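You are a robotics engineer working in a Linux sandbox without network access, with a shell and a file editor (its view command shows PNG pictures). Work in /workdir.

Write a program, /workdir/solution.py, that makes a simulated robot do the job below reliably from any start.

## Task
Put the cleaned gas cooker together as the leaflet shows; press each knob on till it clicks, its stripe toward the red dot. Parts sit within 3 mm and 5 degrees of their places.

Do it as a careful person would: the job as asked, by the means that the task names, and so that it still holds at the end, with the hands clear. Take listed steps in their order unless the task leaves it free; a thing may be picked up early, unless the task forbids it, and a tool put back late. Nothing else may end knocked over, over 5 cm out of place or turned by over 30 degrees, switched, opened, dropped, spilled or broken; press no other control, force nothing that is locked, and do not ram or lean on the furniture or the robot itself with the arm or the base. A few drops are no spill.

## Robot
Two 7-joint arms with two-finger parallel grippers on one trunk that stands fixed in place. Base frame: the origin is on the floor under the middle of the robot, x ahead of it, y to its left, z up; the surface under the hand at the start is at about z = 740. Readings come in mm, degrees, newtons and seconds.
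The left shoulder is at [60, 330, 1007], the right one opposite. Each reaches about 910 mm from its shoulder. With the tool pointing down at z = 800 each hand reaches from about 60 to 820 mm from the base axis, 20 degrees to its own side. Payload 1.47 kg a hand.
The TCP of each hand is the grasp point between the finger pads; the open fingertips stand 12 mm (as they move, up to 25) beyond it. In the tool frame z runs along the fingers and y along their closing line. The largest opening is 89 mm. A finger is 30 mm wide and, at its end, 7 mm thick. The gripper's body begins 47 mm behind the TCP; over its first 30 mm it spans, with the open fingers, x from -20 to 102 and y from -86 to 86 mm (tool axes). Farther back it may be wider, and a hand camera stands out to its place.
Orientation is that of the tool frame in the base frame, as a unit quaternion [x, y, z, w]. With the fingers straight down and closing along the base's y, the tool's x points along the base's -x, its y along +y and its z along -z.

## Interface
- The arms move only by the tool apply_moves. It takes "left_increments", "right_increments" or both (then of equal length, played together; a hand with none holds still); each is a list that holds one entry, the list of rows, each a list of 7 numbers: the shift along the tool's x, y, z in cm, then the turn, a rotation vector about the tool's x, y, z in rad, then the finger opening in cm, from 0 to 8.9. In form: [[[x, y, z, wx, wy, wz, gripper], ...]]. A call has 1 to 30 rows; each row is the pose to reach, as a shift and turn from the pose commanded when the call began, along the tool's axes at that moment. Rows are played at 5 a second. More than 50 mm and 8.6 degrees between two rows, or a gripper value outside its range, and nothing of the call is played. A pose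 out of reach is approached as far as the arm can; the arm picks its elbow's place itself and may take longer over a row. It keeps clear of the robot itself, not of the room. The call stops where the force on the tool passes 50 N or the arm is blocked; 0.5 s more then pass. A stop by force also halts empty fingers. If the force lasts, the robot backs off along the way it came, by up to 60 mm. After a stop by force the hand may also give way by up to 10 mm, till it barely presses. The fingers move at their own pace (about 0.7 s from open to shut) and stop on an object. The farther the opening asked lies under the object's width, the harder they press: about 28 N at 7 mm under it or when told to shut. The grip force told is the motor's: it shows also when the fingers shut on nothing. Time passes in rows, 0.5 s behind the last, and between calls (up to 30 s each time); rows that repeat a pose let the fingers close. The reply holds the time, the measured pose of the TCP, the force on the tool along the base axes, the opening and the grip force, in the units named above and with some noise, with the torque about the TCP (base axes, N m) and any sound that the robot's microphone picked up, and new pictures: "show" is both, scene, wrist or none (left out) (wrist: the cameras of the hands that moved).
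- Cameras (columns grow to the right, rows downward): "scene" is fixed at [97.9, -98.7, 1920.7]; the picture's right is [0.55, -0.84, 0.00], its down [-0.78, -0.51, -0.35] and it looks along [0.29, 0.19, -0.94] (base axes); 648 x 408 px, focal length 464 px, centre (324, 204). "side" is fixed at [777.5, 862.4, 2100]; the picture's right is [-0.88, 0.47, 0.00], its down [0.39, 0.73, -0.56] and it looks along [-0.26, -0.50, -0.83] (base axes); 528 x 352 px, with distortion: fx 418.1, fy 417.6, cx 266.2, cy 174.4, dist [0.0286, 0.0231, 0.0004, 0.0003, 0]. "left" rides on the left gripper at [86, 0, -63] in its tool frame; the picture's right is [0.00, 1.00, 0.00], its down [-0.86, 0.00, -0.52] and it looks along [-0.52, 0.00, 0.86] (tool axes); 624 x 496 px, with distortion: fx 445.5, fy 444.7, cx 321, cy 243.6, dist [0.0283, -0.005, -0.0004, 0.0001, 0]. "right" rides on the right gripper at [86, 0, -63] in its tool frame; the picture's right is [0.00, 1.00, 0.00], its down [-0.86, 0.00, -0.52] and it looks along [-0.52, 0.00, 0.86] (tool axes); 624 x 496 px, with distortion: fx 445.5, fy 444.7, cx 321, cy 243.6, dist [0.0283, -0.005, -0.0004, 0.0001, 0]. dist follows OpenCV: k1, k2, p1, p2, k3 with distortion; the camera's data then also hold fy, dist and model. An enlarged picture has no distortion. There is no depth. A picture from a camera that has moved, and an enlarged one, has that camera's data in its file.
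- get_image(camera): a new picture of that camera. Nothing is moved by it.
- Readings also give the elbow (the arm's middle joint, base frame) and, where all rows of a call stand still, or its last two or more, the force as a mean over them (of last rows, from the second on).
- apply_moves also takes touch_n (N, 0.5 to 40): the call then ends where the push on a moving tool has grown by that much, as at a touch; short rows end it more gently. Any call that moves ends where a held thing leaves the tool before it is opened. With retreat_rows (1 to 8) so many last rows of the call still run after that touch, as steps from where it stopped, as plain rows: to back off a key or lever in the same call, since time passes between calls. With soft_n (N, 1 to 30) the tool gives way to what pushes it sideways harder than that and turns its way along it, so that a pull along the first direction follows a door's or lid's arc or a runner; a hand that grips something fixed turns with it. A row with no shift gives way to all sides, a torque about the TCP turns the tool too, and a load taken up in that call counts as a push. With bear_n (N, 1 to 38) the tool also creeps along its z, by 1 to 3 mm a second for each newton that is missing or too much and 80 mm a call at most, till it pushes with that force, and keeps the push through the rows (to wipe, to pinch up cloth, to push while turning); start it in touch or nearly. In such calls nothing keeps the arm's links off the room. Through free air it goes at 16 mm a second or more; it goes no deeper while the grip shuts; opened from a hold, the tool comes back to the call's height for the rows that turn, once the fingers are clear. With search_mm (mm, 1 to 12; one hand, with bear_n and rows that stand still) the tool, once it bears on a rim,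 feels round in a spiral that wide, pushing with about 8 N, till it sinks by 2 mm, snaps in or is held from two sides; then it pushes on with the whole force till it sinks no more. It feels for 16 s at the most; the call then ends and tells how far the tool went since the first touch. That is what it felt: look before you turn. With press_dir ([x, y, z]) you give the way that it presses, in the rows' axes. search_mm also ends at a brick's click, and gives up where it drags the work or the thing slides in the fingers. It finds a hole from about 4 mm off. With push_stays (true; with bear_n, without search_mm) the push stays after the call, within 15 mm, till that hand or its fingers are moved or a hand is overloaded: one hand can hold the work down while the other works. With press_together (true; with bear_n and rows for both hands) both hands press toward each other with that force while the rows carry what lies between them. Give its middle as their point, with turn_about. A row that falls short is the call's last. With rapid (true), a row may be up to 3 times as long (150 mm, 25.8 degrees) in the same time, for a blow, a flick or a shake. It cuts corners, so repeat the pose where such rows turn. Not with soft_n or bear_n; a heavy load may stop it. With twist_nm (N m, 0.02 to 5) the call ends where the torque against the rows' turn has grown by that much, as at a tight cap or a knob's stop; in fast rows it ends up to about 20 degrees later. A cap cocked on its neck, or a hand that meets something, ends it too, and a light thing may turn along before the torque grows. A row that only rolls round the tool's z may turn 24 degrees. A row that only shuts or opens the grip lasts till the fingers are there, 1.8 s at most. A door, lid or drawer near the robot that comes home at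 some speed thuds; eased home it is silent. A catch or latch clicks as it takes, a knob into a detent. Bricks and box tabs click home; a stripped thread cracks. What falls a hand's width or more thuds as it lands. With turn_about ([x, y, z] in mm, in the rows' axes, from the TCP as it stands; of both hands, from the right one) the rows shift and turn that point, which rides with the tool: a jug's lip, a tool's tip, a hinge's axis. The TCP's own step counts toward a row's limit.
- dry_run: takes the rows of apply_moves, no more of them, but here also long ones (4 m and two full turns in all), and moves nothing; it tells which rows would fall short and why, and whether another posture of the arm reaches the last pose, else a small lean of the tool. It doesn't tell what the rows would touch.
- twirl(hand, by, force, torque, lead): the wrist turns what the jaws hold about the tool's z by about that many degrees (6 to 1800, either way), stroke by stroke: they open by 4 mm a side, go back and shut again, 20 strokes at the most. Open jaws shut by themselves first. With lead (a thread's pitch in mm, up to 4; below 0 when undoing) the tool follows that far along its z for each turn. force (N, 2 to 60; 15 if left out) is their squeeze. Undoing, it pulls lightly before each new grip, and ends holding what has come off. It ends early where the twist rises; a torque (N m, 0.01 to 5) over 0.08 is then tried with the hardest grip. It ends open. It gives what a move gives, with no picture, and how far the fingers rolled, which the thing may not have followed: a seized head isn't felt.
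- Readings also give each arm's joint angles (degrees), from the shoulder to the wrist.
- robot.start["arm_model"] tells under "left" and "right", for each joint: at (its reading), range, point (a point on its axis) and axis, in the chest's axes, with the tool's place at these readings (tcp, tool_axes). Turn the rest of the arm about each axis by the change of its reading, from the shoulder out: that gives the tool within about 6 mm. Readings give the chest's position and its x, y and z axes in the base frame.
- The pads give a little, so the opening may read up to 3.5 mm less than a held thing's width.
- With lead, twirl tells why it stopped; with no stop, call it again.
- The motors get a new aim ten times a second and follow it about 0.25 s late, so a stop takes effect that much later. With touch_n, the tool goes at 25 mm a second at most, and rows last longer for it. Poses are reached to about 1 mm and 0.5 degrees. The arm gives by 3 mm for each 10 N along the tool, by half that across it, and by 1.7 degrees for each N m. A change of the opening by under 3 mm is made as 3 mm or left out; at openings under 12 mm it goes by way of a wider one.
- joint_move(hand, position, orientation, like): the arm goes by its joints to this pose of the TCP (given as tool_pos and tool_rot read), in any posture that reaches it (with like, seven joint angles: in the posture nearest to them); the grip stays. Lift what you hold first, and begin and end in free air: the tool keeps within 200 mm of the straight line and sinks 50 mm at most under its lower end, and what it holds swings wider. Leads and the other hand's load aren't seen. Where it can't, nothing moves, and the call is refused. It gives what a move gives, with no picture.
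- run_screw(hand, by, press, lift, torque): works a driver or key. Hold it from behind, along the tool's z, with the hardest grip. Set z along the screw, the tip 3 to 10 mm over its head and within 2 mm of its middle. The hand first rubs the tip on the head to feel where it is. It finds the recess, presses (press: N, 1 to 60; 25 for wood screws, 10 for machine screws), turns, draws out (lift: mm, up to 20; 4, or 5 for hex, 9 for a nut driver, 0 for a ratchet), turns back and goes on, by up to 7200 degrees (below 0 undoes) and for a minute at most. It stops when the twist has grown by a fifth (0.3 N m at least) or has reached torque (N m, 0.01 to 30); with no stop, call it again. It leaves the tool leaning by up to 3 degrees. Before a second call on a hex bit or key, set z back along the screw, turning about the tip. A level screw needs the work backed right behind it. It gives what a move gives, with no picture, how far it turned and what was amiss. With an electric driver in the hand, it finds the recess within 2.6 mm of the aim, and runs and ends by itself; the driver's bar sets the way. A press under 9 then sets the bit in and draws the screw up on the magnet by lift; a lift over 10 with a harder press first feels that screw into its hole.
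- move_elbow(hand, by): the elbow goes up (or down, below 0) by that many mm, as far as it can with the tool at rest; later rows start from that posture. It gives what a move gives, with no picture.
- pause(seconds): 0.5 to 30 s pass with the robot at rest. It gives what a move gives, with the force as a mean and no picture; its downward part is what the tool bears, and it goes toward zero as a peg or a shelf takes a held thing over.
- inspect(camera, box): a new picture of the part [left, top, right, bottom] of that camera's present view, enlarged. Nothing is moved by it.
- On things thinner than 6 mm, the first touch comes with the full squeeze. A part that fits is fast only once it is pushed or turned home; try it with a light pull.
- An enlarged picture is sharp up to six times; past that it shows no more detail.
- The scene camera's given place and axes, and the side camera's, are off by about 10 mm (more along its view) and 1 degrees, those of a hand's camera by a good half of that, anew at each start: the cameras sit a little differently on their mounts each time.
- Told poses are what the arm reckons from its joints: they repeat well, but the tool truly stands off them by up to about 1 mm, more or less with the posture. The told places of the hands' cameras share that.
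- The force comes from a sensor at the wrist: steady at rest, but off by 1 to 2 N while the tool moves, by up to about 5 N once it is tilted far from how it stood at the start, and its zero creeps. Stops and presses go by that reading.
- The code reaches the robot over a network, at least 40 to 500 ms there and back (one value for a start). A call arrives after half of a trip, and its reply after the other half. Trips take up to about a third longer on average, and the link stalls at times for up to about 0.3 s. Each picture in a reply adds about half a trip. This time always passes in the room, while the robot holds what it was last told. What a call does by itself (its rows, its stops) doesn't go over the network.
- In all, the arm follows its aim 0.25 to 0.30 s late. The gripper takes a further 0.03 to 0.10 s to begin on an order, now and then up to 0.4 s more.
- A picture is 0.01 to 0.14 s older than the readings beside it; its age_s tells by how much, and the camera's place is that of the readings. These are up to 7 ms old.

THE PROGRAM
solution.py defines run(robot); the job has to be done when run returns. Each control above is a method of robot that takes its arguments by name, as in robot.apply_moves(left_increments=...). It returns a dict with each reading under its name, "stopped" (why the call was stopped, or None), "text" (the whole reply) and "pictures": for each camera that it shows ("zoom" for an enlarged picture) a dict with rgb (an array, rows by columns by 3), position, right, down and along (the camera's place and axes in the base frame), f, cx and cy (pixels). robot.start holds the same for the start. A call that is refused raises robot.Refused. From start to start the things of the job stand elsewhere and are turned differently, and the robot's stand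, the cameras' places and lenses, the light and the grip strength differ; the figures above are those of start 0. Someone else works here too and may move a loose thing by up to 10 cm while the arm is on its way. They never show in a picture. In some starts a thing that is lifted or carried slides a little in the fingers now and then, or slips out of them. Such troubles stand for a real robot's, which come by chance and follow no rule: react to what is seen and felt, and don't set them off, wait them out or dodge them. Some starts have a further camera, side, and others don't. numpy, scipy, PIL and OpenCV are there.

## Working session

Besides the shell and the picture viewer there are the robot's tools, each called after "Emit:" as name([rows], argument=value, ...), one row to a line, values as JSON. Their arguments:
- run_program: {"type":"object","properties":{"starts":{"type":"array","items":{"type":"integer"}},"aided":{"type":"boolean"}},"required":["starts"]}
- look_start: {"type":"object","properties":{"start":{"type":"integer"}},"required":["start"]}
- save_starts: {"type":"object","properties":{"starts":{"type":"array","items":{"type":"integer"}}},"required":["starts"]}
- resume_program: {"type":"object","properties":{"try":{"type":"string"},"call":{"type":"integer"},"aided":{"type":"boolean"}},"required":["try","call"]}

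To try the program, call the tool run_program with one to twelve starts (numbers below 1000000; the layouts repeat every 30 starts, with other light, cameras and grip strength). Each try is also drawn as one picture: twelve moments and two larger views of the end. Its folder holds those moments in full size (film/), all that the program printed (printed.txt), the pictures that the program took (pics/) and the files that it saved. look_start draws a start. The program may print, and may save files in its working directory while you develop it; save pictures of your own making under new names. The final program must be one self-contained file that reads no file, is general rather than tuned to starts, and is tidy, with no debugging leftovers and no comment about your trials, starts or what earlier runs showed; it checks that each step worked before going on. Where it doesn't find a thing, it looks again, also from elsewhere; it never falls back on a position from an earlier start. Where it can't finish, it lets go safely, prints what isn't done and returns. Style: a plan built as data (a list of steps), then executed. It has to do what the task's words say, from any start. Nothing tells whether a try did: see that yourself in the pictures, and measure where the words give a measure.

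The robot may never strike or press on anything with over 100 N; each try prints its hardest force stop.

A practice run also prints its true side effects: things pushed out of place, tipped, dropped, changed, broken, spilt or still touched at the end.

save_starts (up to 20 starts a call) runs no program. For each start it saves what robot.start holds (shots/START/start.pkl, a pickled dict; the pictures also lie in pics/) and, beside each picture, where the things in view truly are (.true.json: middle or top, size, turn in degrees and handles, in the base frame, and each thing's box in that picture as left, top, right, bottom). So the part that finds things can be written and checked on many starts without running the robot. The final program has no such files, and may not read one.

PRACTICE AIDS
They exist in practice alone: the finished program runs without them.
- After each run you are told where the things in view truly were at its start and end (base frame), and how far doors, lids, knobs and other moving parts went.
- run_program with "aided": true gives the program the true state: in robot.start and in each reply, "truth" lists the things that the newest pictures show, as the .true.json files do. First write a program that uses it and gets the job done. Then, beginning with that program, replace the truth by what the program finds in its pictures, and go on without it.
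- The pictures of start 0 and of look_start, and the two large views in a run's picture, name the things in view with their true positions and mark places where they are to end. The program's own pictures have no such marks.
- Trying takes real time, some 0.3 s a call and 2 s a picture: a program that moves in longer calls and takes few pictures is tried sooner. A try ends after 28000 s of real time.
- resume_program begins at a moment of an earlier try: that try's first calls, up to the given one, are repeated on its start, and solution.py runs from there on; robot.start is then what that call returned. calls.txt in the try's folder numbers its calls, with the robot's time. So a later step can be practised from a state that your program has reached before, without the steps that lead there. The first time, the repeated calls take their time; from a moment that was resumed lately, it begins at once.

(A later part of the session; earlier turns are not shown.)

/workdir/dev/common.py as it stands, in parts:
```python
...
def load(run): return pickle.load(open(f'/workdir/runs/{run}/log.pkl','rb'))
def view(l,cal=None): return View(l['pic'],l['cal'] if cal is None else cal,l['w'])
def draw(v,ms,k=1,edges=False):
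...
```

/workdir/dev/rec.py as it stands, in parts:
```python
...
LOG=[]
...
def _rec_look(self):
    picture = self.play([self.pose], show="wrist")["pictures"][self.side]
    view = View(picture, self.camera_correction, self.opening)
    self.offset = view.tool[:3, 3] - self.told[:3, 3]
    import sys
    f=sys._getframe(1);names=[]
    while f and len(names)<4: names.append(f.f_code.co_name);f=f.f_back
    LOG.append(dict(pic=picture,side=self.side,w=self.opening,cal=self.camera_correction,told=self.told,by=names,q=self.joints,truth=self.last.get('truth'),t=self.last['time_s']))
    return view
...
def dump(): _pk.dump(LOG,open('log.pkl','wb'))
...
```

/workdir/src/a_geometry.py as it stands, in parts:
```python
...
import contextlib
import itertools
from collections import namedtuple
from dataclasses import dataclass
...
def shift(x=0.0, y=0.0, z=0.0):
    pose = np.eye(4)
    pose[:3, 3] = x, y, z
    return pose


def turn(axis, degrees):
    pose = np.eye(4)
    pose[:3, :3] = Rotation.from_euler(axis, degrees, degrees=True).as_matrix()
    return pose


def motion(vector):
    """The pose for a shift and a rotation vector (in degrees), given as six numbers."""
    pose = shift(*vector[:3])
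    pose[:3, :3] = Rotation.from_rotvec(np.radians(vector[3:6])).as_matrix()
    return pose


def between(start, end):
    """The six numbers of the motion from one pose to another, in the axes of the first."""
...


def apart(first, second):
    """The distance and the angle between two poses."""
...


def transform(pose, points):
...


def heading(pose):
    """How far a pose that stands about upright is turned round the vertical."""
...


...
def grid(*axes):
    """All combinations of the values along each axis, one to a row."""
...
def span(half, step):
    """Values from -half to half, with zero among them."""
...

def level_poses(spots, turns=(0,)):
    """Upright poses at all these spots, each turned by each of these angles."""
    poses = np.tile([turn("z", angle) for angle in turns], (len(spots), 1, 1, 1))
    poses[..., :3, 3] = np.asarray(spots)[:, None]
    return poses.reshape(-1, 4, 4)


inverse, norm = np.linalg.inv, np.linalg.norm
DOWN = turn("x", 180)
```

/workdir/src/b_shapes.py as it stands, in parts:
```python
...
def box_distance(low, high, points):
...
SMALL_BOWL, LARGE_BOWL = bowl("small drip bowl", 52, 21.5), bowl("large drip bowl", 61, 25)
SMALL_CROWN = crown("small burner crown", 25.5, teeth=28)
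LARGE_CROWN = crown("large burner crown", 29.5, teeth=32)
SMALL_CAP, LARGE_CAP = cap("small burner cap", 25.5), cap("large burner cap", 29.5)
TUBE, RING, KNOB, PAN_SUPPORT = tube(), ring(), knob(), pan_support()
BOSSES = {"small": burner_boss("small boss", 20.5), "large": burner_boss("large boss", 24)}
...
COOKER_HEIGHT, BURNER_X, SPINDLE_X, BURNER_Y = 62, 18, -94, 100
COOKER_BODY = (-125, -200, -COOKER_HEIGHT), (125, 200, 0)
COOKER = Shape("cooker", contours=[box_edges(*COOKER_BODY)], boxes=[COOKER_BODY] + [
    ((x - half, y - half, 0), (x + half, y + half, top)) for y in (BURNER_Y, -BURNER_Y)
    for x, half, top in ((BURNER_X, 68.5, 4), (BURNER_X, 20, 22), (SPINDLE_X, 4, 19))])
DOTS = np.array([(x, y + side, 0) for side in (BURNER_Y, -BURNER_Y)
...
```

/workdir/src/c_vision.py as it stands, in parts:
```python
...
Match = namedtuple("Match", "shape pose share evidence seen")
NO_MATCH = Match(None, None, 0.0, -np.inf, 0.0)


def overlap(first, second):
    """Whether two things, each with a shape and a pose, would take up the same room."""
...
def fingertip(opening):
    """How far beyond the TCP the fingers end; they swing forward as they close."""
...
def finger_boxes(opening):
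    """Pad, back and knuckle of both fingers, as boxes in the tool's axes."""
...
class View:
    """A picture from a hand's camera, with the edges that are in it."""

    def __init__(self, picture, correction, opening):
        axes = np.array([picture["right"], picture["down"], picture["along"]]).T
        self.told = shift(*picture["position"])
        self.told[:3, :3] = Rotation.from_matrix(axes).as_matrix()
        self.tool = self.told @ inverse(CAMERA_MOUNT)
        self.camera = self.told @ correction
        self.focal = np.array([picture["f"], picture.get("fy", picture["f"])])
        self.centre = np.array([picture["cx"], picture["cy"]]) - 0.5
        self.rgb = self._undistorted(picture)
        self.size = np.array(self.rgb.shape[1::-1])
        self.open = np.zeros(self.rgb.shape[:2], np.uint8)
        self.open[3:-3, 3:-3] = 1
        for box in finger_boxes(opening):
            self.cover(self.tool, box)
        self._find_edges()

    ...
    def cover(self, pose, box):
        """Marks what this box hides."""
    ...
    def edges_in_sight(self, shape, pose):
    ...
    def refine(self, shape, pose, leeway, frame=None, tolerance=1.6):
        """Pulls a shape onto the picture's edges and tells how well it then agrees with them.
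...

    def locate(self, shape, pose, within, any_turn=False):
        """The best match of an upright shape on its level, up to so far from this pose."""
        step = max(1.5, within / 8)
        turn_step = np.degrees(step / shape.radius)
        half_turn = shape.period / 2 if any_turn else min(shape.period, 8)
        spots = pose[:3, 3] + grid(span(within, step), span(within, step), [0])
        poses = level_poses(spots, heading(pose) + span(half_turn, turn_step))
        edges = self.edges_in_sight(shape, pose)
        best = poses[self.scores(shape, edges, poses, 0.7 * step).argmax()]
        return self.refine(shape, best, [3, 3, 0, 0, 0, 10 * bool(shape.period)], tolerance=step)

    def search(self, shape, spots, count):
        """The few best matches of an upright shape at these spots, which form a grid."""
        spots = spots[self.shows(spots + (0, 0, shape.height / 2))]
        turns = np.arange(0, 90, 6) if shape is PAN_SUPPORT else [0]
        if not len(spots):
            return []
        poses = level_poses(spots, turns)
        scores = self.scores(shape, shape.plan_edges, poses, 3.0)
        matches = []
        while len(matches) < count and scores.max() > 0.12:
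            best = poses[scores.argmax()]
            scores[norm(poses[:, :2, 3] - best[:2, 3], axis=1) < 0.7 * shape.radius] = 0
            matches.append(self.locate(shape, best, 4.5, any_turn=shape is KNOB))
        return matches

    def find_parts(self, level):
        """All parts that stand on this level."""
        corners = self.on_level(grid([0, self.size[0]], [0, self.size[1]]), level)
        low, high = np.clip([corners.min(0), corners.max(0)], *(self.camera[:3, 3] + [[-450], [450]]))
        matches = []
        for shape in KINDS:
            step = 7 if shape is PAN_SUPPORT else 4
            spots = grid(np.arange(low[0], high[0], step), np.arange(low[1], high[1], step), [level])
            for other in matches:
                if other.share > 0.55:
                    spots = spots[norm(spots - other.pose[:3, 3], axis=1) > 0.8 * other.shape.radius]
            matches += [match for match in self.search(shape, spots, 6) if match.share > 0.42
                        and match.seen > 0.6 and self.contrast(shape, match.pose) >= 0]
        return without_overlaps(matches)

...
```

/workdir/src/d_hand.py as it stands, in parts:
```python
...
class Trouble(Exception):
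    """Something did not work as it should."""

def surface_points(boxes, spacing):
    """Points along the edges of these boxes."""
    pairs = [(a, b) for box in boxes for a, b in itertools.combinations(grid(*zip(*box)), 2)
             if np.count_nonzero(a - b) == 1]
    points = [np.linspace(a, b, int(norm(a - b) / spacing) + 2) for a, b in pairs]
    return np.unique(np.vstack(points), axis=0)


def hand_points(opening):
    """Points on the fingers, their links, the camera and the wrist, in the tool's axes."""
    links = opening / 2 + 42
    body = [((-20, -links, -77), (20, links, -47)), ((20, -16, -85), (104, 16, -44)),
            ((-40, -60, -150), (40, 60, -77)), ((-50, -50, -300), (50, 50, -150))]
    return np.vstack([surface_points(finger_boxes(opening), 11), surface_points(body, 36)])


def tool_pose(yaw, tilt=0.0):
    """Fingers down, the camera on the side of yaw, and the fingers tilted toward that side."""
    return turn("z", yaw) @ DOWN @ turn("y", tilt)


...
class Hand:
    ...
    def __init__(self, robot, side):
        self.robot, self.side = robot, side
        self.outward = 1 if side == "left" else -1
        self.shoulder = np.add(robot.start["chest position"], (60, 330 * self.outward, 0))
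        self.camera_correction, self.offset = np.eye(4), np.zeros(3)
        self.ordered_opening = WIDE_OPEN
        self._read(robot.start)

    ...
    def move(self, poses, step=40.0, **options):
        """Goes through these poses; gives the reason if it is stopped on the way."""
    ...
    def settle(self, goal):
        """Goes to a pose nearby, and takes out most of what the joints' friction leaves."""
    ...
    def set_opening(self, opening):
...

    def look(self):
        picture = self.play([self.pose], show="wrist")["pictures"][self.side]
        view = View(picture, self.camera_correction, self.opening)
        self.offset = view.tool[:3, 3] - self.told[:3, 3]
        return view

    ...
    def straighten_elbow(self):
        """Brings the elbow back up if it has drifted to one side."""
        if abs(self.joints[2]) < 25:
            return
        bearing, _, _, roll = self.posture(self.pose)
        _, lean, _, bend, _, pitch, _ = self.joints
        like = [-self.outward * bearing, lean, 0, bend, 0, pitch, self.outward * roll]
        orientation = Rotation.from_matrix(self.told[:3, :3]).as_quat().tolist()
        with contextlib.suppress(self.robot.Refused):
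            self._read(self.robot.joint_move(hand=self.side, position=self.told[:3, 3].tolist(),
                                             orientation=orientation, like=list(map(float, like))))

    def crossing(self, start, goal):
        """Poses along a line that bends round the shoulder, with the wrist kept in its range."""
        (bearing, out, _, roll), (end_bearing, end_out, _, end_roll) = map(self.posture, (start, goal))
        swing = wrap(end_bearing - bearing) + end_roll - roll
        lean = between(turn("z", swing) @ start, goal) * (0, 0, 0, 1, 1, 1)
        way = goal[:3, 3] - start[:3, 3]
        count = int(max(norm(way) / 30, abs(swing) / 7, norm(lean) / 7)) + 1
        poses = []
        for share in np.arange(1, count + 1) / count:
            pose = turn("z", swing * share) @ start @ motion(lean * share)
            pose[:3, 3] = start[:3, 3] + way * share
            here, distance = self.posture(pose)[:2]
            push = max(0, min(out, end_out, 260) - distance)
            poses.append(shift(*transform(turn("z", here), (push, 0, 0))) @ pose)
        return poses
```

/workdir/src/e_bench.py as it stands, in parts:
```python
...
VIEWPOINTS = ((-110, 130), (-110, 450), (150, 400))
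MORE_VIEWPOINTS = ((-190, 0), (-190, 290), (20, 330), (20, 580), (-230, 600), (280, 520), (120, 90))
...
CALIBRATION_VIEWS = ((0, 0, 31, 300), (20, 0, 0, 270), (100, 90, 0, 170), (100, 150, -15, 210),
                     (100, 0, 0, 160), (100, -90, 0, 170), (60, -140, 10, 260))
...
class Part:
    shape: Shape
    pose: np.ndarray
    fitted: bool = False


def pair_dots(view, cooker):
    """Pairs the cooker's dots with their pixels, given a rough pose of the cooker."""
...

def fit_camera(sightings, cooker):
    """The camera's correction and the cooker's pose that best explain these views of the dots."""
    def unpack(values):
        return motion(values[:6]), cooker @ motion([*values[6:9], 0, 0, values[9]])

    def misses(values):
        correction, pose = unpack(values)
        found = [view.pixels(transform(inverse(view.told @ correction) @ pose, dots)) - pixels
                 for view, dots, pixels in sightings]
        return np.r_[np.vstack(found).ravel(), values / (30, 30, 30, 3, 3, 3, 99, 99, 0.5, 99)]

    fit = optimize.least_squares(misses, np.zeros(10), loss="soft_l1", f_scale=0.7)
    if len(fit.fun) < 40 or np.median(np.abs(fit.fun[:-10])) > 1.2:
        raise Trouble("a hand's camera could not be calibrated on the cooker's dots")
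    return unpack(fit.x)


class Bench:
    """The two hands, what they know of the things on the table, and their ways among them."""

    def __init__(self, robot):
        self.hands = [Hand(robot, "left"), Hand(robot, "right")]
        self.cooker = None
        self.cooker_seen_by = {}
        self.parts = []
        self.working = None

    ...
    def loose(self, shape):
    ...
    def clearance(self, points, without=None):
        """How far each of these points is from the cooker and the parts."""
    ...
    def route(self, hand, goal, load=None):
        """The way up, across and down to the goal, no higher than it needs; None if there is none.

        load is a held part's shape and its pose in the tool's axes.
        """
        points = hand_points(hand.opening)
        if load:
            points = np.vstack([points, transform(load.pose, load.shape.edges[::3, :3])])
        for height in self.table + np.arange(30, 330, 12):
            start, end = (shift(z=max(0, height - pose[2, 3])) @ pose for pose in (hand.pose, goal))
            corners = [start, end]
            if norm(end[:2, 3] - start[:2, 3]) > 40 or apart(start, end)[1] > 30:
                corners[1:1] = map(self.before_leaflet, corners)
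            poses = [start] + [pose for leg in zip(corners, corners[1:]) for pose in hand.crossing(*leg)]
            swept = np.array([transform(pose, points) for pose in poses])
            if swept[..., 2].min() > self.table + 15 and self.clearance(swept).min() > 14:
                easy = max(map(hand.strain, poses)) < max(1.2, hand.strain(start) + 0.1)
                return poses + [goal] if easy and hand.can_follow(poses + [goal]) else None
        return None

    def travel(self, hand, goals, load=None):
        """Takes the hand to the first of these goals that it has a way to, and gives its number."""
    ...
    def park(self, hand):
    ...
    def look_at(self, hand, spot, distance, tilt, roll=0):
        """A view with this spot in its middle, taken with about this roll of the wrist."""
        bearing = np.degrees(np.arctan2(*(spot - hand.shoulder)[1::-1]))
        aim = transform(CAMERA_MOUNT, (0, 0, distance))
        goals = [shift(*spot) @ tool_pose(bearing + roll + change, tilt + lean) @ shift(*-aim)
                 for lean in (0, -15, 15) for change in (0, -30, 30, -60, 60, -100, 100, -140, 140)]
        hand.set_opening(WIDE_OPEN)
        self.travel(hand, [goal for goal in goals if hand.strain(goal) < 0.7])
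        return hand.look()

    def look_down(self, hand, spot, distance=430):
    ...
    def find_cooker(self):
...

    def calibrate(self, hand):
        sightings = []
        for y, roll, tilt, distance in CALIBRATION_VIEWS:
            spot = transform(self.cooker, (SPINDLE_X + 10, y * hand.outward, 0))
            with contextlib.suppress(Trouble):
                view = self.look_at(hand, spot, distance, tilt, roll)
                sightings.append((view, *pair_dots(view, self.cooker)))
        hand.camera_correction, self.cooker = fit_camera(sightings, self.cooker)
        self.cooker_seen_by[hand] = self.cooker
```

View /workdir/v/a.png

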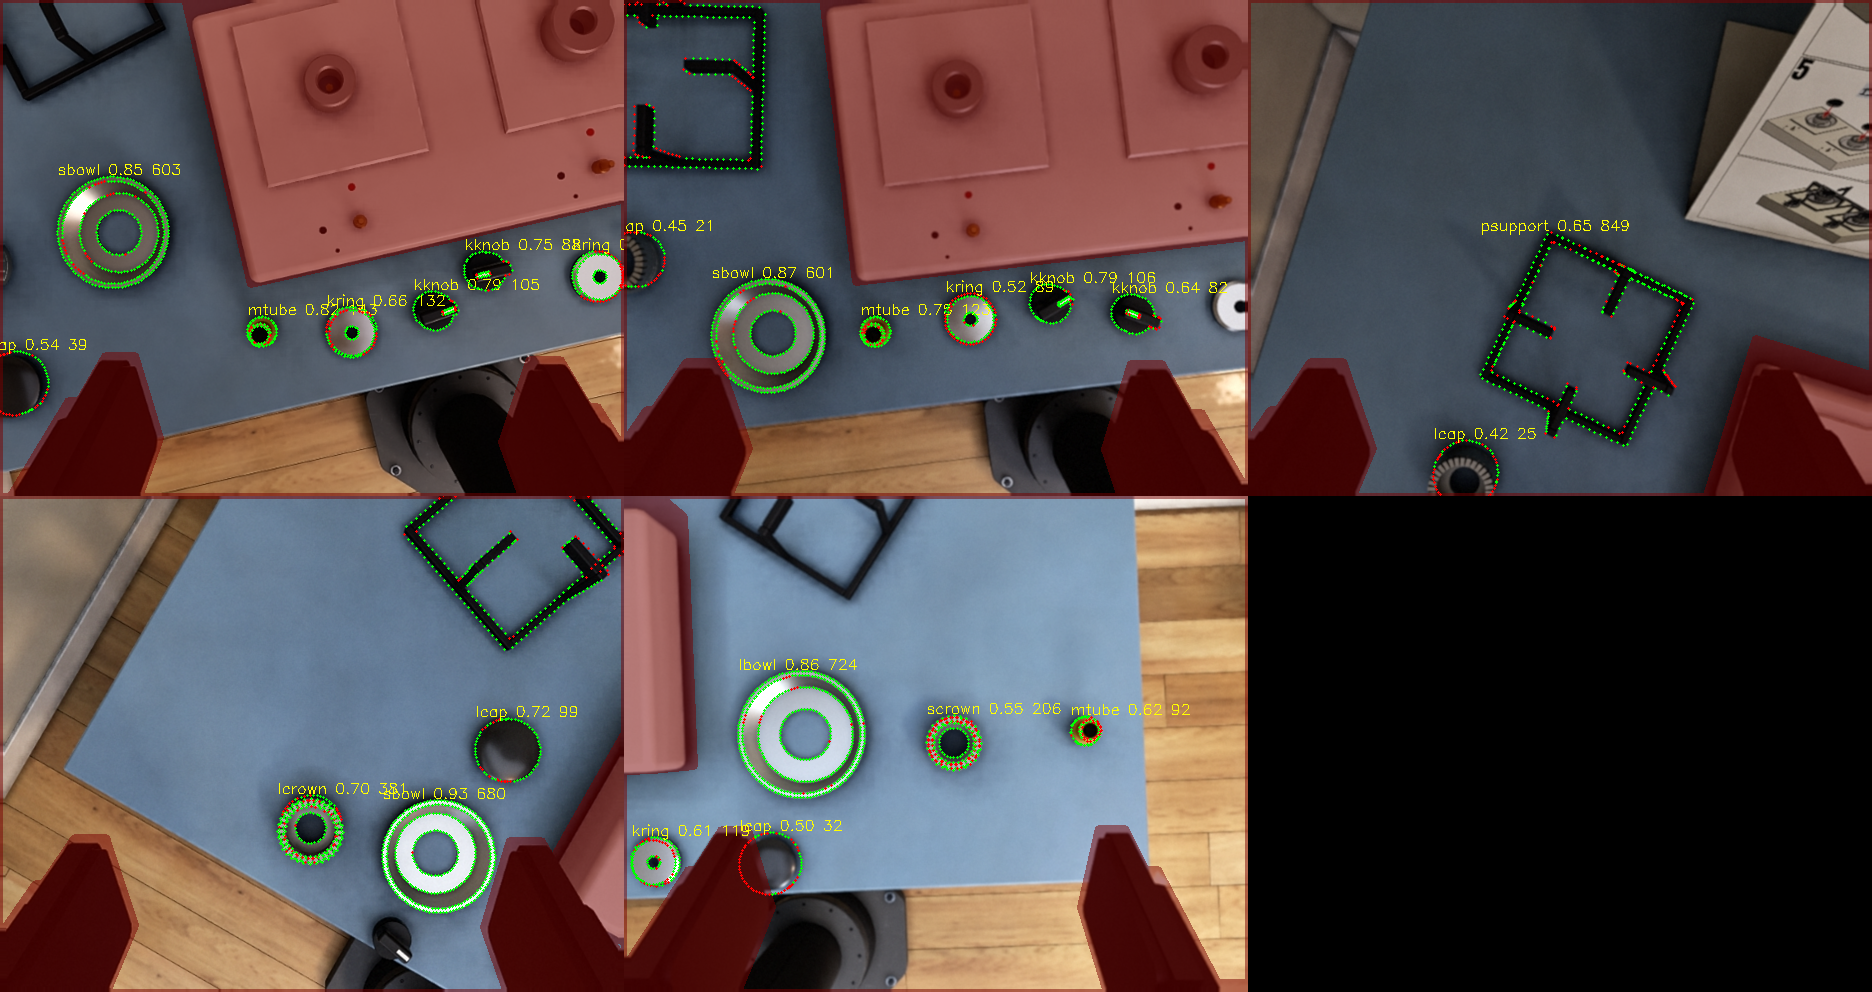

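```bash
cd /workdir && python3 - <<'EOF'
s=open('src/a_geometry.py').read()
old=s[s.index('def level_poses'):s.index('inverse, norm =')]
s=s.replace(old,'''def level_poses(spots, turns):
    """Upright poses at all these spots, each turned by each of these angles."""
    poses = np.tile([turn("z", angle) for angle in turns], (len(spots), 1, 1, 1))
    poses[..., :3, 3] = np.asarray(spots)[:, None]
    return poses.reshape(-1, 4, 4)


def lean(pose):
    """How far a pose is from upright."""
    return np.degrees(np.arccos(np.clip(pose[2, 2], -1, 1)))


''')
open('src/a_geometry.py','w').write(s)

s=open('src/c_vision.py').read()
s=s.replace('''    def __init__(self, picture, correction, opening):
        axes = np.array([picture["right"], picture["down"], picture["along"]]).T
        self.told = shift(*picture["position"])
''','''    def __init__(self, picture, correction, bias, opening):
        axes = np.array([picture["right"], picture["down"], picture["along"]]).T
        self.told = shift(*picture["position"] + bias)
''')
s=s.replace('''NO_MATCH = Match(None, None, 0.0, -np.inf, 0.0)
''','')
old=s[s.index('    def locate(self'):s.index('    def search(self')]
s=s.replace(old,'''    def locate(self, shape, pose, within, any_turn=False):
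        """The best match of a shape that is slid and turned on its level, up to so far from a pose."""
        step = max(1.5, within / 8)
        half_turn = shape.period / 2 if any_turn else min(shape.period / 2, 8)
        spots = pose[:3, 3] + grid(span(within, step), span(within, step), [0])
        poses = level_poses(spots, span(half_turn, np.degrees(step / shape.radius)))
        poses = poses @ shift(*-pose[:3, 3]) @ pose
        best = poses[self.scores(shape, self.edges_in_sight(shape, pose), poses, 0.7 * step).argmax()]
        return self.refine(shape, best, [3, 3, 0, 0, 0, 10 * bool(shape.period)], tolerance=step)

    def locate_held(self, shape, in_hand):
        """The best match of a shape that may have slid and swung between the finger pads."""
        pads = self.tool @ shift(z=16)
        slides = grid(span(9, 1.5), [0], span(9, 1.5), [0], span(18, 3), [0])
        poses = pads @ np.array([motion(slide) for slide in slides]) @ shift(z=-16) @ in_hand
        scores = self.scores(shape, self.edges_in_sight(shape, self.tool @ in_hand), poses, 1.0)
        best = poses[(scores - 0.004 * norm(slides, axis=1)).argmax()]
        return self.refine(shape, best, [2, 0.5, 2, 1, 4, 1], pads)

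''')
s=s.replace('''and match.seen > 0.6 and self''','''and match.seen > (0.6 if shape is PAN_SUPPORT else 0.85)
                        and self''')
open('src/c_vision.py','w').write(s)

s=open('src/d_hand.py').read()
old=s[s.index('def surface_points'):s.index('def tool_pose')]
s=s.replace(old,'''def surface_points(boxes, spacing):
    """Points on the faces of these boxes."""
    faces = []
    for low, high in boxes:
        points = grid(*(np.linspace(a, b, int((b - a) / spacing) + 2) for a, b in zip(low, high)))
        faces.append(points[box_distance(low, high, points) > -0.1])
    return np.vstack(faces)


@functools.cache
def hand_points(opening):
    """Points on the fingers, their links, the camera and the wrist, in the tool's axes."""
    links = opening / 2 + 42
    near = [((-20, -links, -77), (20, links, -47)), ((20, -16, -85), (104, 16, -44))]
    far = [((-40, -60, -150), (40, 60, -77)), ((-50, -50, -300), (50, 50, -150))]
    return np.vstack([surface_points(finger_boxes(opening), 11), surface_points(near, 22),
                      surface_points(far, 55)])


''')
s=s.replace('''        self.camera_correction, self.offset = np.eye(4), np.zeros(3)
''','''        self.camera_correction, self.camera_bias, self.offset = np.eye(4), np.zeros(3), np.zeros(3)
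''')
s=s.replace("View(picture, self.camera_correction, self.opening)","View(picture, self.camera_correction, self.camera_bias, self.opening)")
s=s.replace('''        _, lean, _, bend, _, pitch, _ = self.joints
        like = [-self.outward * bearing, lean, 0, bend, 0, pitch, self.outward * roll]''','''        _, lift, _, bend, _, pitch, _ = self.joints
        like = [-self.outward * bearing, lift, 0, bend, 0, pitch, self.outward * roll]''')
s=s.replace("lean = between(","tilt = between(").replace("norm(lean)","norm(tilt)").replace("motion(lean * share)","motion(tilt * share)")
s=s.replace('''    def look(self):''','''    def press(self, force, **options):
        """Bears straight down with this force; tells whether a click was heard."""
        down = (-self.pose[2, :3]).round(4).tolist()
        return "heard" in self.play([self.pose] * 5, bear_n=force, press_dir=down, **options)

    def look(self):''')
open('src/d_hand.py','w').write(s)
s=open('src/a_geometry.py').read()
s=s.replace('import itertools\n','import functools\nimport itertools\n')
open('src/a_geometry.py','w').write(s)

s=open('src/e_bench.py').read()
old=s[s.index('def fit_camera'):s.index('class Bench')]
s=s.replace(old,'''def fit_camera(sightings, cooker):
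    """The camera's correction and the cooker's pose that best explain these views of the dots."""
    def unpack(values):
        return motion(values[:6]), cooker @ shift(*values[6:8]) @ turn("z", values[8])

    def misses(values):
        correction, pose = unpack(values)
        found = [view.pixels(transform(inverse(view.told @ correction) @ pose, dots)) - pixels
                 for view, dots, pixels in sightings]
        return np.r_[np.vstack(found).ravel(), values[:6] / (30, 30, 30, 3, 3, 3)]

    if sum(len(dots) > 0 for _, dots, _ in sightings) < 4:
        raise Trouble("a hand's camera saw too little of the cooker's dots")
    fit = optimize.least_squares(misses, np.zeros(9), loss="soft_l1", f_scale=0.7)
    if np.median(np.abs(fit.fun)) > 1.2:
        raise Trouble("a hand's camera could not be calibrated on the cooker's dots")
    return unpack(fit.x)


''')
s=s.replace("        self.cooker_seen_by = {}\n","        self.burner_y = {}\n")
s=s.replace('''    fitted: bool = False
''','''    evidence: float = np.inf
    fitted: bool = False
''')
s=s.replace("hand_points(hand.opening)","hand_points(round(hand.opening))")
s=s.replace("tilt + lean) @","tilt + extra) @").replace("for lean in (0, -15, 15)","for extra in (0, -15, 15)")
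old=s[s.index('    def calibrate(self'):]
s=s.replace(old,'''    def feel_cooker_top(self, hand):
        """The height at which the fingertips touch the cooker's top."""
        hand.set_opening(20)
        above = self.cooker @ shift(*FREE_SPOT) @ shift(z=50)
        self.travel(hand, [above @ tool_pose(yaw) for yaw in (0, 180)])
        start = hand.pose
        touched = hand.move([shift(z=-45) @ start], step=3, touch_n=3)
        height = hand.pose[2, 3] - fingertip(hand.opening)
        hand.move([start])
        if not touched:
            raise Trouble("the cooker's top was not felt where it was seen")
        return height

    def calibrate(self, hand):
        """Finds how the hand's camera sits, and makes it agree with the other on the cooker."""
        sightings = []
        for y, roll, tilt, distance in CALIBRATION_VIEWS:
            spot = transform(self.cooker, (SPINDLE_X + 10, y * hand.outward, 0))
            with contextlib.suppress(Trouble):
                view = self.look_at(hand, spot, distance, tilt, roll)
                sightings.append((view, *pair_dots(view, self.cooker)))
        felt = shift(z=self.feel_cooker_top(hand) - self.cooker[2, 3]) @ self.cooker
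        hand.camera_correction, cooker = fit_camera(sightings, felt)
        if hand is self.hands[0]:
            self.cooker = cooker
        spindle = SPINDLE_X, BURNER_Y * hand.outward, 0
        hand.camera_bias = transform(self.cooker, spindle) - transform(cooker, spindle)

    def tell_burners_apart(self):
        view = self.look_down(self.hands[0], transform(self.cooker, (-20, 0, 0)), 360)

        def agreement(burner_y):
            places = {size: self.cooker @ shift(BURNER_X, y, PLATE_TOP) for size, y in burner_y.items()}
            return sum(view.locate(BOSSES[size], place, 3).share for size, place in places.items())

        self.burner_y = max(({"small": y, "large": -y} for y in (BURNER_Y, -BURNER_Y)), key=agreement)

    def take_stock(self, hand, spot, distance=430):
        """Looks down on a spot and notes the loose parts round it."""
        view = self.look_down(hand, spot, distance)
        view.cover(self.cooker, COOKER_BODY)
        for match in view.find_parts(self.table):
            rivals = [part for part in self.parts if overlap(part, match) and not part.fitted]
            if all(match.evidence > part.evidence for part in rivals):
                self.parts = [part for part in self.parts if part not in rivals]
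                self.parts.append(Part(match.shape, match.pose, match.evidence))

    def survey(self, hand, viewpoints, enough=lambda: False):
        for x, y in viewpoints:
            if enough():
                return
            with contextlib.suppress(Trouble):
                self.take_stock(hand, transform(self.cooker, (x, y * hand.outward, 0)))

    def search(self, shapes, viewpoints):
        """Looks round with both hands till there is a loose part for each of these shapes."""
        def enough():
            return all(len(self.loose(shape)) >= shapes.count(shape) for shape in shapes)

        for hand in sorted(self.hands, key=lambda hand: hand is not self.working):
            self.survey(hand, viewpoints, enough)

    def get_to_know(self, shapes):
        """Finds the cooker, calibrates both cameras and finds the parts."""
        self.park(self.hands[1])
        self.hands[0].straighten_elbow()
        self.find_cooker()
        for hand in self.hands:
            self.calibrate(hand)
            if not self.burner_y:
                self.tell_burners_apart()
            self.survey(hand, VIEWPOINTS)
        self.search(shapes, MORE_VIEWPOINTS)


''')
open('src/e_bench.py','w').write(s)
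s=open('src/b_shapes.py').read()
s=s.replace('''COOKER_BODY = ''','''PLATE_TOP = 4
FREE_SPOT = -92, 0
COOKER_BODY = ''',1).replace("(BURNER_X, 68.5, 4)","(BURNER_X, 68.5, PLATE_TOP)")
open('src/b_shapes.py','w').write(s)

s=open('dev/rec.py').read()
s=s.replace("View(picture, self.camera_correction, self.opening)","View(picture, self.camera_correction, self.camera_bias, self.opening)").replace("told=self.told,","told=self.told,bias=self.camera_bias,")
open('dev/rec.py','w').write(s)
s=open('dev/common.py').read()
s=s.replace("l['cal'] if cal is None else cal,l['w'])","l['cal'] if cal is None else cal,l.get('bias',np.zeros(3)),l['w'])")
open('dev/common.py','w').write(s)
EOF
cat > src/f_grips.py <<'EOF'
# -------------------------------------------------------------------------- gripping

# tool: the tool's pose in the part's axes; opening: for coming and going; width: when gripped.
Grip = namedtuple("Grip", "tool opening width effort")
STANDOFF = 32.0


def pinches(width, play, tips, lowest, tilts=(0, 12, -12, 24, -24), yaws=(0,)):
    """Grips across a part's axis with the tips at one height and their corners above another."""
    grips = []
    for tilt, yaw in itertools.product(tilts, yaws):
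        height = max(tips, lowest + 15 * np.sin(np.radians(abs(tilt))))
        tool = shift(z=height) @ tool_pose(yaw, tilt) @ shift(z=-fingertip(width))
        grips.append(Grip(tool, width + play, width, abs(tilt) / 12))
    return grips


def wall_grips(rim):
    """Grips on a drip bowl's sloping wall, with the fingers along the slope."""
    along_wall = shift(0, rim - 7.7, 8.8) @ turn("x", -37)
    return [Grip(along_wall @ tool_pose(yaw) @ shift(z=-fingertip(5)), 12.5, 5, 0) for yaw in (0, 180)]


def prong_grips():
    """Grips on one prong of a pan support, with the camera over its middle."""
    return [Grip(shift(51, 0, 54) @ tool_pose(180, tilt) @ shift(z=9 - fingertip(8)), 24, 8, abs(tilt) / 25)
            for tilt in (0, 12, -12, 24, 34)]


GRIPS = {
    SMALL_BOWL: wall_grips(52), LARGE_BOWL: wall_grips(61),
    TUBE: pinches(20, 15, tips=20.5, lowest=20),
    SMALL_CROWN: pinches(51, 15, tips=10, lowest=6), LARGE_CROWN: pinches(59, 15, tips=10, lowest=6),
    SMALL_CAP: pinches(51, 15, tips=6.5, lowest=3, tilts=(0, 12, -12)),
    LARGE_CAP: pinches(59, 15, tips=6.5, lowest=3, tilts=(0, 12, -12)),
    PAN_SUPPORT: prong_grips(),
    RING: pinches(48, 14, tips=1, lowest=0.8, tilts=(0,)),
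    KNOB: pinches(12, 16, tips=12, lowest=12, yaws=(0, 180)),
}


def same_poses(shape, pose):
    """The poses in which the shape stands just as it does in this one."""
    return [pose @ turn("z", angle) for angle in np.arange(0, 359, shape.period or 12)]


def backed_off(tool):
    return tool @ shift(z=-STANDOFF)


EOF
cat > src/g_job.py <<'EOF'
# ------------------------------------------------------------------------- the work

# A part goes to x and z in the cooker's axes, at its burner's y; depth is how far it slides in.
Step = namedtuple("Step", "shape burner x z depth clicks", defaults=[False])
ATTEMPTS = 8


class Fitter(Bench):
    """Fetches parts and fits them to the cooker."""

    def __init__(self, robot):
        super().__init__(robot)
        self.held, self.grip, self.taken_from = None, None, None

    def seat(self, step):
        return self.cooker @ shift(step.x, self.burner_y[step.burner], step.z)

    def ranked(self, hand, shape, pose, grip, without=None):
        """The ways of holding a part in this pose with this grip, as (cost, the part's pose)."""
        points = hand_points(grip.opening)
        ways = []
        for turned in same_poses(shape, pose):
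            tool = turned @ grip.tool
            strain = max(map(hand.strain, (tool, backed_off(tool), shift(z=70) @ tool)))
            if strain >= 1:
                continue
            placed = np.array([transform(each, points) for each in (tool, backed_off(tool))])
            gaps = self.clearance(placed, without)
            if gaps.min() > 0:
                crowding = (np.maximum(1 - gaps / 16, 0) ** 3).sum() / 5
                ways.append((2 * strain + crowding + self.nearness_to_leaflet(placed), turned))
        return sorted(ways, key=lambda way: way[0])

    def nearness_to_leaflet(self, points):
        x, y, _ = transform(inverse(self.cooker), points).reshape(-1, 3).T
        return max(0, np.minimum(x - 170, 310 - np.abs(y)).max()) / 20

    def options(self, parts, goal):
        """The hands and grips that can take one of these parts to the goal, the best first."""
        options = []
        for part, hand in itertools.product(parts, self.hands):
            for grip in GRIPS[part.shape]:
                picks = self.ranked(hand, part.shape, part.pose, grip, part)
                places = picks and self.ranked(hand, part.shape, goal, grip, part)
                if places:
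                    distance = norm(part.pose[:3, 3] - goal[:3, 3])
                    options.append((picks[0][0] + places[0][0] + grip.effort + distance / 150,
                                    hand, part, grip))
        return [option[1:] for option in sorted(options, key=lambda option: option[0])]

    def see(self, hand, part, within):
        """Takes a close look at a loose part and corrects its pose; gives how far off it was."""
        match = hand.look().locate(part.shape, part.pose, within)
        note('see', part.shape.name, match, part.pose)
        if match.share < 0.35:
            self.parts.remove(part)
            raise Trouble("it is not where it was seen")
        off, part.pose = apart(part.pose, match.pose)[0], match.pose
        return off

    def pick(self, hand, part, grip):
        poses = [pose for _, pose in self.ranked(hand, part.shape, part.pose, grip, part)][:8]
        hand.set_opening(grip.opening)
        part.pose = poses[self.travel(hand, [backed_off(pose @ grip.tool) for pose in poses])]
        self.taken_from = part.pose
        self.see(hand, part, within=12)
        hand.settle(backed_off(part.pose @ grip.tool))
        tool = part.pose @ grip.tool
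        if hand.move([tool], step=4, touch_n=4) and apart(hand.pose, tool)[0] > 2:
            self.parts.remove(part)
            raise Trouble("the fingers met something on their way down")
        if self.see(hand, part, within=5) > 2.5:
            raise Trouble("it has been moved")
        hand.set_opening(max(0, grip.width - 20))
        self.parts.remove(part)
        in_hand = inverse(hand.pose) @ part.pose
        in_hand = shift(y=(inverse(grip.tool) - in_hand)[1, 3]) @ in_hand
        self.held, self.grip = Part(part.shape, in_hand), grip
        note('gripped', hand.opening, between(inverse(grip.tool), in_hand))
        self.check_hold(hand)

    def holds(self, hand):
        return self.held is not None and abs(hand.opening - self.grip.width) < 3.5

    def check_hold(self, hand):
        if not self.holds(hand):
            raise Trouble("it is not between the fingers")

    def check_slide(self, hand):
        """Looks at the held part and notes it if it has slid; tells whether it had."""
        self.check_hold(hand)
        match = hand.look().locate_held(self.held.shape, self.held.pose)
        note('held', self.held.shape.name, match, hand.pose @ self.held.pose)
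        in_hand = inverse(hand.pose) @ match.pose
        distance, angle = apart(self.held.pose, in_hand)
        slid = match.share > 0.3 and (distance > 1.5 or angle > 3)
        if slid:
            self.held.pose = in_hand
        return slid

    def bring(self, hand, pose, depth):
        """Carries the held part to just above this pose, and lines it up; gives the pose as turned."""
        def tool_above(target, height):
            return shift(z=depth + height) @ target @ inverse(self.held.pose)

        grip = self.grip._replace(tool=inverse(self.held.pose))
        poses = [turned for _, turned in self.ranked(hand, self.held.shape, pose, grip)][:12]
        pose = poses[self.travel(hand, [tool_above(each, 20) for each in poses], self.held)]
        for _ in range(3):
            if not self.check_slide(hand):
                break
            hand.settle(tool_above(pose, 20))
        hand.settle(tool_above(pose, 5))
        return pose

    def height_over(self, hand, pose):
        return (hand.pose @ self.held.pose - pose)[2, 3]

    def lower(self, hand, pose):
        """Lowers the held part till it touches; gives how far above the pose it then is."""
        hand.move([shift(z=-4 - self.height_over(hand, pose)) @ hand.pose], step=2, touch_n=4)
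        note('lowered', between(pose, hand.pose @ self.held.pose), hand.last[hand.side + '_wrist_force'])
        self.check_hold(hand)
        return self.height_over(hand, pose)

    def insert(self, hand, step):
        """Puts the held part in its seat, feeling for the way in if it catches on a rim."""
        for _ in range(3):
            seat = self.bring(hand, self.seat(step), step.depth)
            play = 3.0 if step.clicks else 1.5
            if self.lower(hand, seat) > play:
                hand.press(8, search_mm=4)
                note('searched', between(seat, hand.pose @ self.held.pose), hand.last['text'][-300:])
                self.check_slide(hand)
            if self.height_over(hand, seat) < play:
                if not step.clicks or hand.press(20) or hand.press(28):
                    return seat
        raise Trouble("it did not go into its place")

    def let_go(self, hand):
        """Opens the fingers and draws them back; gives the part as it was left."""
        part = Part(self.held.shape, hand.pose @ self.held.pose)
        hand.set_opening(self.grip.opening)
        self.held = None
        hand.move([backed_off(hand.pose)], step=8)
        self.parts.append(part)
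        return part

    def set_down(self, hand, pose):
        pose = self.bring(hand, pose, 0)
        self.lower(hand, pose)
        self.let_go(hand).pose = pose

    def check_seat(self, hand, part, seat):
        view = hand.look()
        match = view.locate(part.shape, seat, 4)
        note('seat0', part.shape.name, match, seat)
        match = view.refine(part.shape, match.pose, [1, 1, 1, 3, 3, 3 * bool(part.shape.period)])
        note('seat1', part.shape.name, match, seat)
        distance, angle = apart(seat, match.pose)
        if match.share < 0.3 or distance > 2.5 or lean(match.pose) > 4:
            part.pose = match.pose
            raise Trouble("it does not sit right")
        part.pose, part.fitted = seat, True

    def attempt(self, step):
        """Fits a part, or passes it on toward the hand that can; tells whether it is fitted."""
        if not self.loose(step.shape):
            self.search([step.shape], VIEWPOINTS + MORE_VIEWPOINTS)
        parts = self.loose(step.shape)
        direct = self.options(parts, self.seat(step))
        half_way = self.cooker @ shift(*FREE_SPOT)
        options = direct or self.options(parts, half_way)
        if not options:
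            raise Trouble("no hand can get hold of it" if parts else "it was not found")
        hand, part, grip = options[0]
        note('option', step.shape.name, hand.side, bool(direct), part.pose[:3, 3], grip.effort)
        self.pick(hand, part, grip)
        if not direct:
            self.set_down(hand, half_way)
            return False
        seat = self.insert(hand, step)
        self.check_seat(hand, self.let_go(hand), seat)
        return True

    def recover(self, step):
        """Puts back what is still held, draws the hand clear and looks for what has gone astray."""
        hand = self.working
        if self.holds(hand):
            self.set_down(hand, self.taken_from)
            return
        spot = hand.pose[:3, 3]
        if self.held is not None:
            hand.set_opening(self.grip.opening)
            self.held = None
        hand.move([backed_off(hand.pose)], step=8)
        self.take_stock(hand, spot, 330)

    def fit(self, step):
        """Carries out one step; tells whether it worked."""
        for _ in range(ATTEMPTS):
            try:
                if self.attempt(step):
                    return True
            except Trouble as trouble:
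                print(f"{step.shape.name}: {trouble}")
                self.recover(step)
        return False


# ------------------------------------------------------------------------- the plan

PLAN = [
    Step(SMALL_BOWL, "small", BURNER_X, z=4, depth=18),
    Step(LARGE_BOWL, "large", BURNER_X, z=4, depth=18),
    Step(TUBE, "large", BURNER_X, z=6, depth=16),
    Step(TUBE, "small", BURNER_X, z=6, depth=16),
    Step(LARGE_CROWN, "large", BURNER_X, z=15, depth=23),
    Step(SMALL_CROWN, "small", BURNER_X, z=15, depth=23),
    Step(SMALL_CAP, "small", BURNER_X, z=34, depth=7),
    Step(LARGE_CAP, "large", BURNER_X, z=34, depth=7),
    Step(PAN_SUPPORT, "small", BURNER_X, z=0, depth=6),
    Step(PAN_SUPPORT, "large", BURNER_X, z=0, depth=6),
    Step(RING, "large", SPINDLE_X, z=0, depth=19),
    Step(RING, "small", SPINDLE_X, z=0, depth=19),
    Step(KNOB, "small", SPINDLE_X, z=9, depth=10, clicks=True),
    Step(KNOB, "large", SPINDLE_X, z=9, depth=10, clicks=True),
]


def run(robot):
    fitter = Fitter(robot)
    to_do = list(PLAN)
    try:
        fitter.get_to_know([step.shape for step in PLAN])
        while to_do and fitter.fit(to_do[0]):
            to_do.pop(0)
        fitter.park(fitter.working)
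    except (Trouble, robot.Refused) as trouble:
        print(f"Stopped: {trouble}")
    for step in to_do:
        print(f"Not done: the {step.shape.name} of the {step.burner} burner")
EOF
cat >> dev/rec.py <<'EOF'
np.set_printoptions(precision=1,suppress=True,linewidth=220)
_notes=open('notes.txt','w') if not __import__('os').path.exists('src') else None
def note(*a):
    a=list(a)
    for i,x in enumerate(a):
        if isinstance(x,Match):
            a[i]=f'share {x.share:.2f} seen {x.seen:.2f}';LOG[-1].setdefault('matches',[]).append((x.shape.name,x.pose,a[i+1],a[0]))
            a[i+1]=between(a[i+1],x.pose);break
    print(f'[{len(LOG)-1}]',*a,file=_notes,flush=True)
_print=print
def print(*a,**k):
    if 'file' not in k and _notes: _print(f'[{len(LOG)-1}] !!',*a,file=_notes,flush=True)
    _print(*a,**k)
_run=run
_gtk=Bench.get_to_know
def _gtk2(self,shapes):
    _gtk(self,shapes)
    note('cooker',self.cooker[:3,3],round(heading(self.cooker),2),self.burner_y,[(between(np.eye(4),h.camera_correction),h.camera_bias,h.offset) for h in self.hands],len(self.parts))
Bench.get_to_know=_gtk2
def run(robot):
    t=_tm.process_time()
    try: _run(robot)
    finally: dump();print('cpu',round(_tm.process_time()-t),'pictures',len(LOG))
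EOF
./build.sh dev/rec.py && python3 - <<'EOF'
from solution import *
np.set_printoptions(precision=2,suppress=True)
def bowlgrip(c,rim,al,sg):
    t=np.radians(37);u=np.array([np.cos(np.radians(al)),np.sin(np.radians(al)),0]);Z=np.array([0,0,1.])
    z=-np.cos(t)*Z-np.sin(t)*u;y=sg*(np.cos(t)*u-np.sin(t)*Z);R=np.array([np.cross(y,z),y,z]).T
    h=8.8;tp=np.array(c,float)+u*(rim-2-(15-h)*0.75-1.0)+Z*h
    return tp-z*24.8,R
print(bowlgrip([0,0,0],52,90,-1));print(GRIPS[SMALL_BOWL][0].tool,hand_points(30).shape)
EOF
```

```text
(array([ 0.  , 59.28, 28.61]), array([[ 1. , -0. , -0. ],
       [-0. , -0.8, -0.6],
       [ 0. ,  0.6, -0.8]]))
[[ 1.    0.    0.    0.  ]
 [ 0.   -0.8  -0.6  59.  ]
 [ 0.    0.6  -0.8  28.31]
 [ 0.    0.    0.    1.  ]] (376, 3)
```

Emit:
run_program(starts=[0])

```text
start 0: the program ran to its end; ended at 2272 s after 787 calls; force stops 0; side effects: none; picture: runs/013_start0/film.png
truly, at the start (base frame, mm): small drip bowl middle [495.0, 347.0, 747.0], turned -126.0 degrees; brass mixing tube middle [382.0, 255.0, 756.0], turned 70.0 degrees; small burner crown middle [542.0, -425.0, 753.0], turned 146.0 degrees; small burner cap middle [381.0, -400.0, 748.0], turned -67.0 degrees; pan support middle [738.0, 374.0, 770.0], turned 72.0 degrees; chrome knob ring middle [371.0, 144.0, 744.0], turned -14.0 degrees; large drip bowl middle [420.0, -262.0, 747.0], turned -128.0 degrees; brass mixing tube middle [348.0, -127.0, 756.0], turned 137.0 degrees; large burner crown middle [478.0, 570.0, 753.0], turned 82.0 degrees; large burner cap middle [391.0, 613.0, 748.0], turned 156.0 degrees; pan support middle [702.0, -338.0, 770.0], turned -28.0 degrees; chrome knob ring middle [370.0, -68.0, 744.0], turned -90.0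 degrees; gas knob middle [374.0, 80.0, 753.0], turned -1.0 degrees; gas knob middle [368.0, -5.0, 753.0], turned 7.0 degrees; two-ring gas cooker middle [555.0, 50.0, 782.0], turned -90.0 degrees
truly, at the end (base frame, mm): small drip bowl middle [574.0, 150.0, 813.0], turned -160.0 degrees; brass mixing tube middle [574.0, 150.0, 824.0], turned 42.0 degrees; small burner crown middle [574.0, 151.0, 830.0], turned -168.0 degrees; small burner cap middle [574.0, 152.0, 844.0], turned -11.0 degrees; pan support middle [738.0, 374.0, 770.0], turned 72.0 degrees; chrome knob ring middle [371.0, 144.0, 744.0], turned -14.0 degrees; large drip bowl middle [573.0, -50.0, 813.0], turned -103.0 degrees; brass mixing tube middle [572.0, -51.0, 824.0], turned 141.0 degrees; large burner crown middle [573.0, -51.0, 830.0], turned 34.0 degrees; large burner cap middle [566.0, -27.0, 851.0], turned 82.0 degrees; pan support middle [702.0, -338.0, 770.0], turned -28.0 degrees; chrome knob ring middle [370.0, -68.0, 744.0], turned -90.0 degrees; gas knob middle [374.0, 80.0, 753.0], turned -1.0 degrees; gas knob middle [368.0, -5.0, 753.0], turned 7.0 degrees
small drip bowl: the left hand found no way to its goal
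small drip bowl: the left hand found no way to its goal
small burner cap: stopped in row 10 (right hand): the held thing left the tool; the commanded pose is now the measured one
large burner cap: stopped in row 29 (left hand): the held thing left the tool; the commanded pose is now the measured one
large burner cap: it was not found
large burner cap: it was not found
large burner cap: it was not found
large burner cap: it was not found
large burner cap: it was not found
large burner cap: it was not found
large burner cap: it was not found
Not done: the large burner cap of the large burner
Not done: the pan support of the small burner
Not done: the pan support of the large burner
Not done: the knob ring of the large burner
Not done: the knob ring of the small burner
Not done: the knob of the small burner
Not done: the knob of the large burner
cpu 954 pictures 212
```

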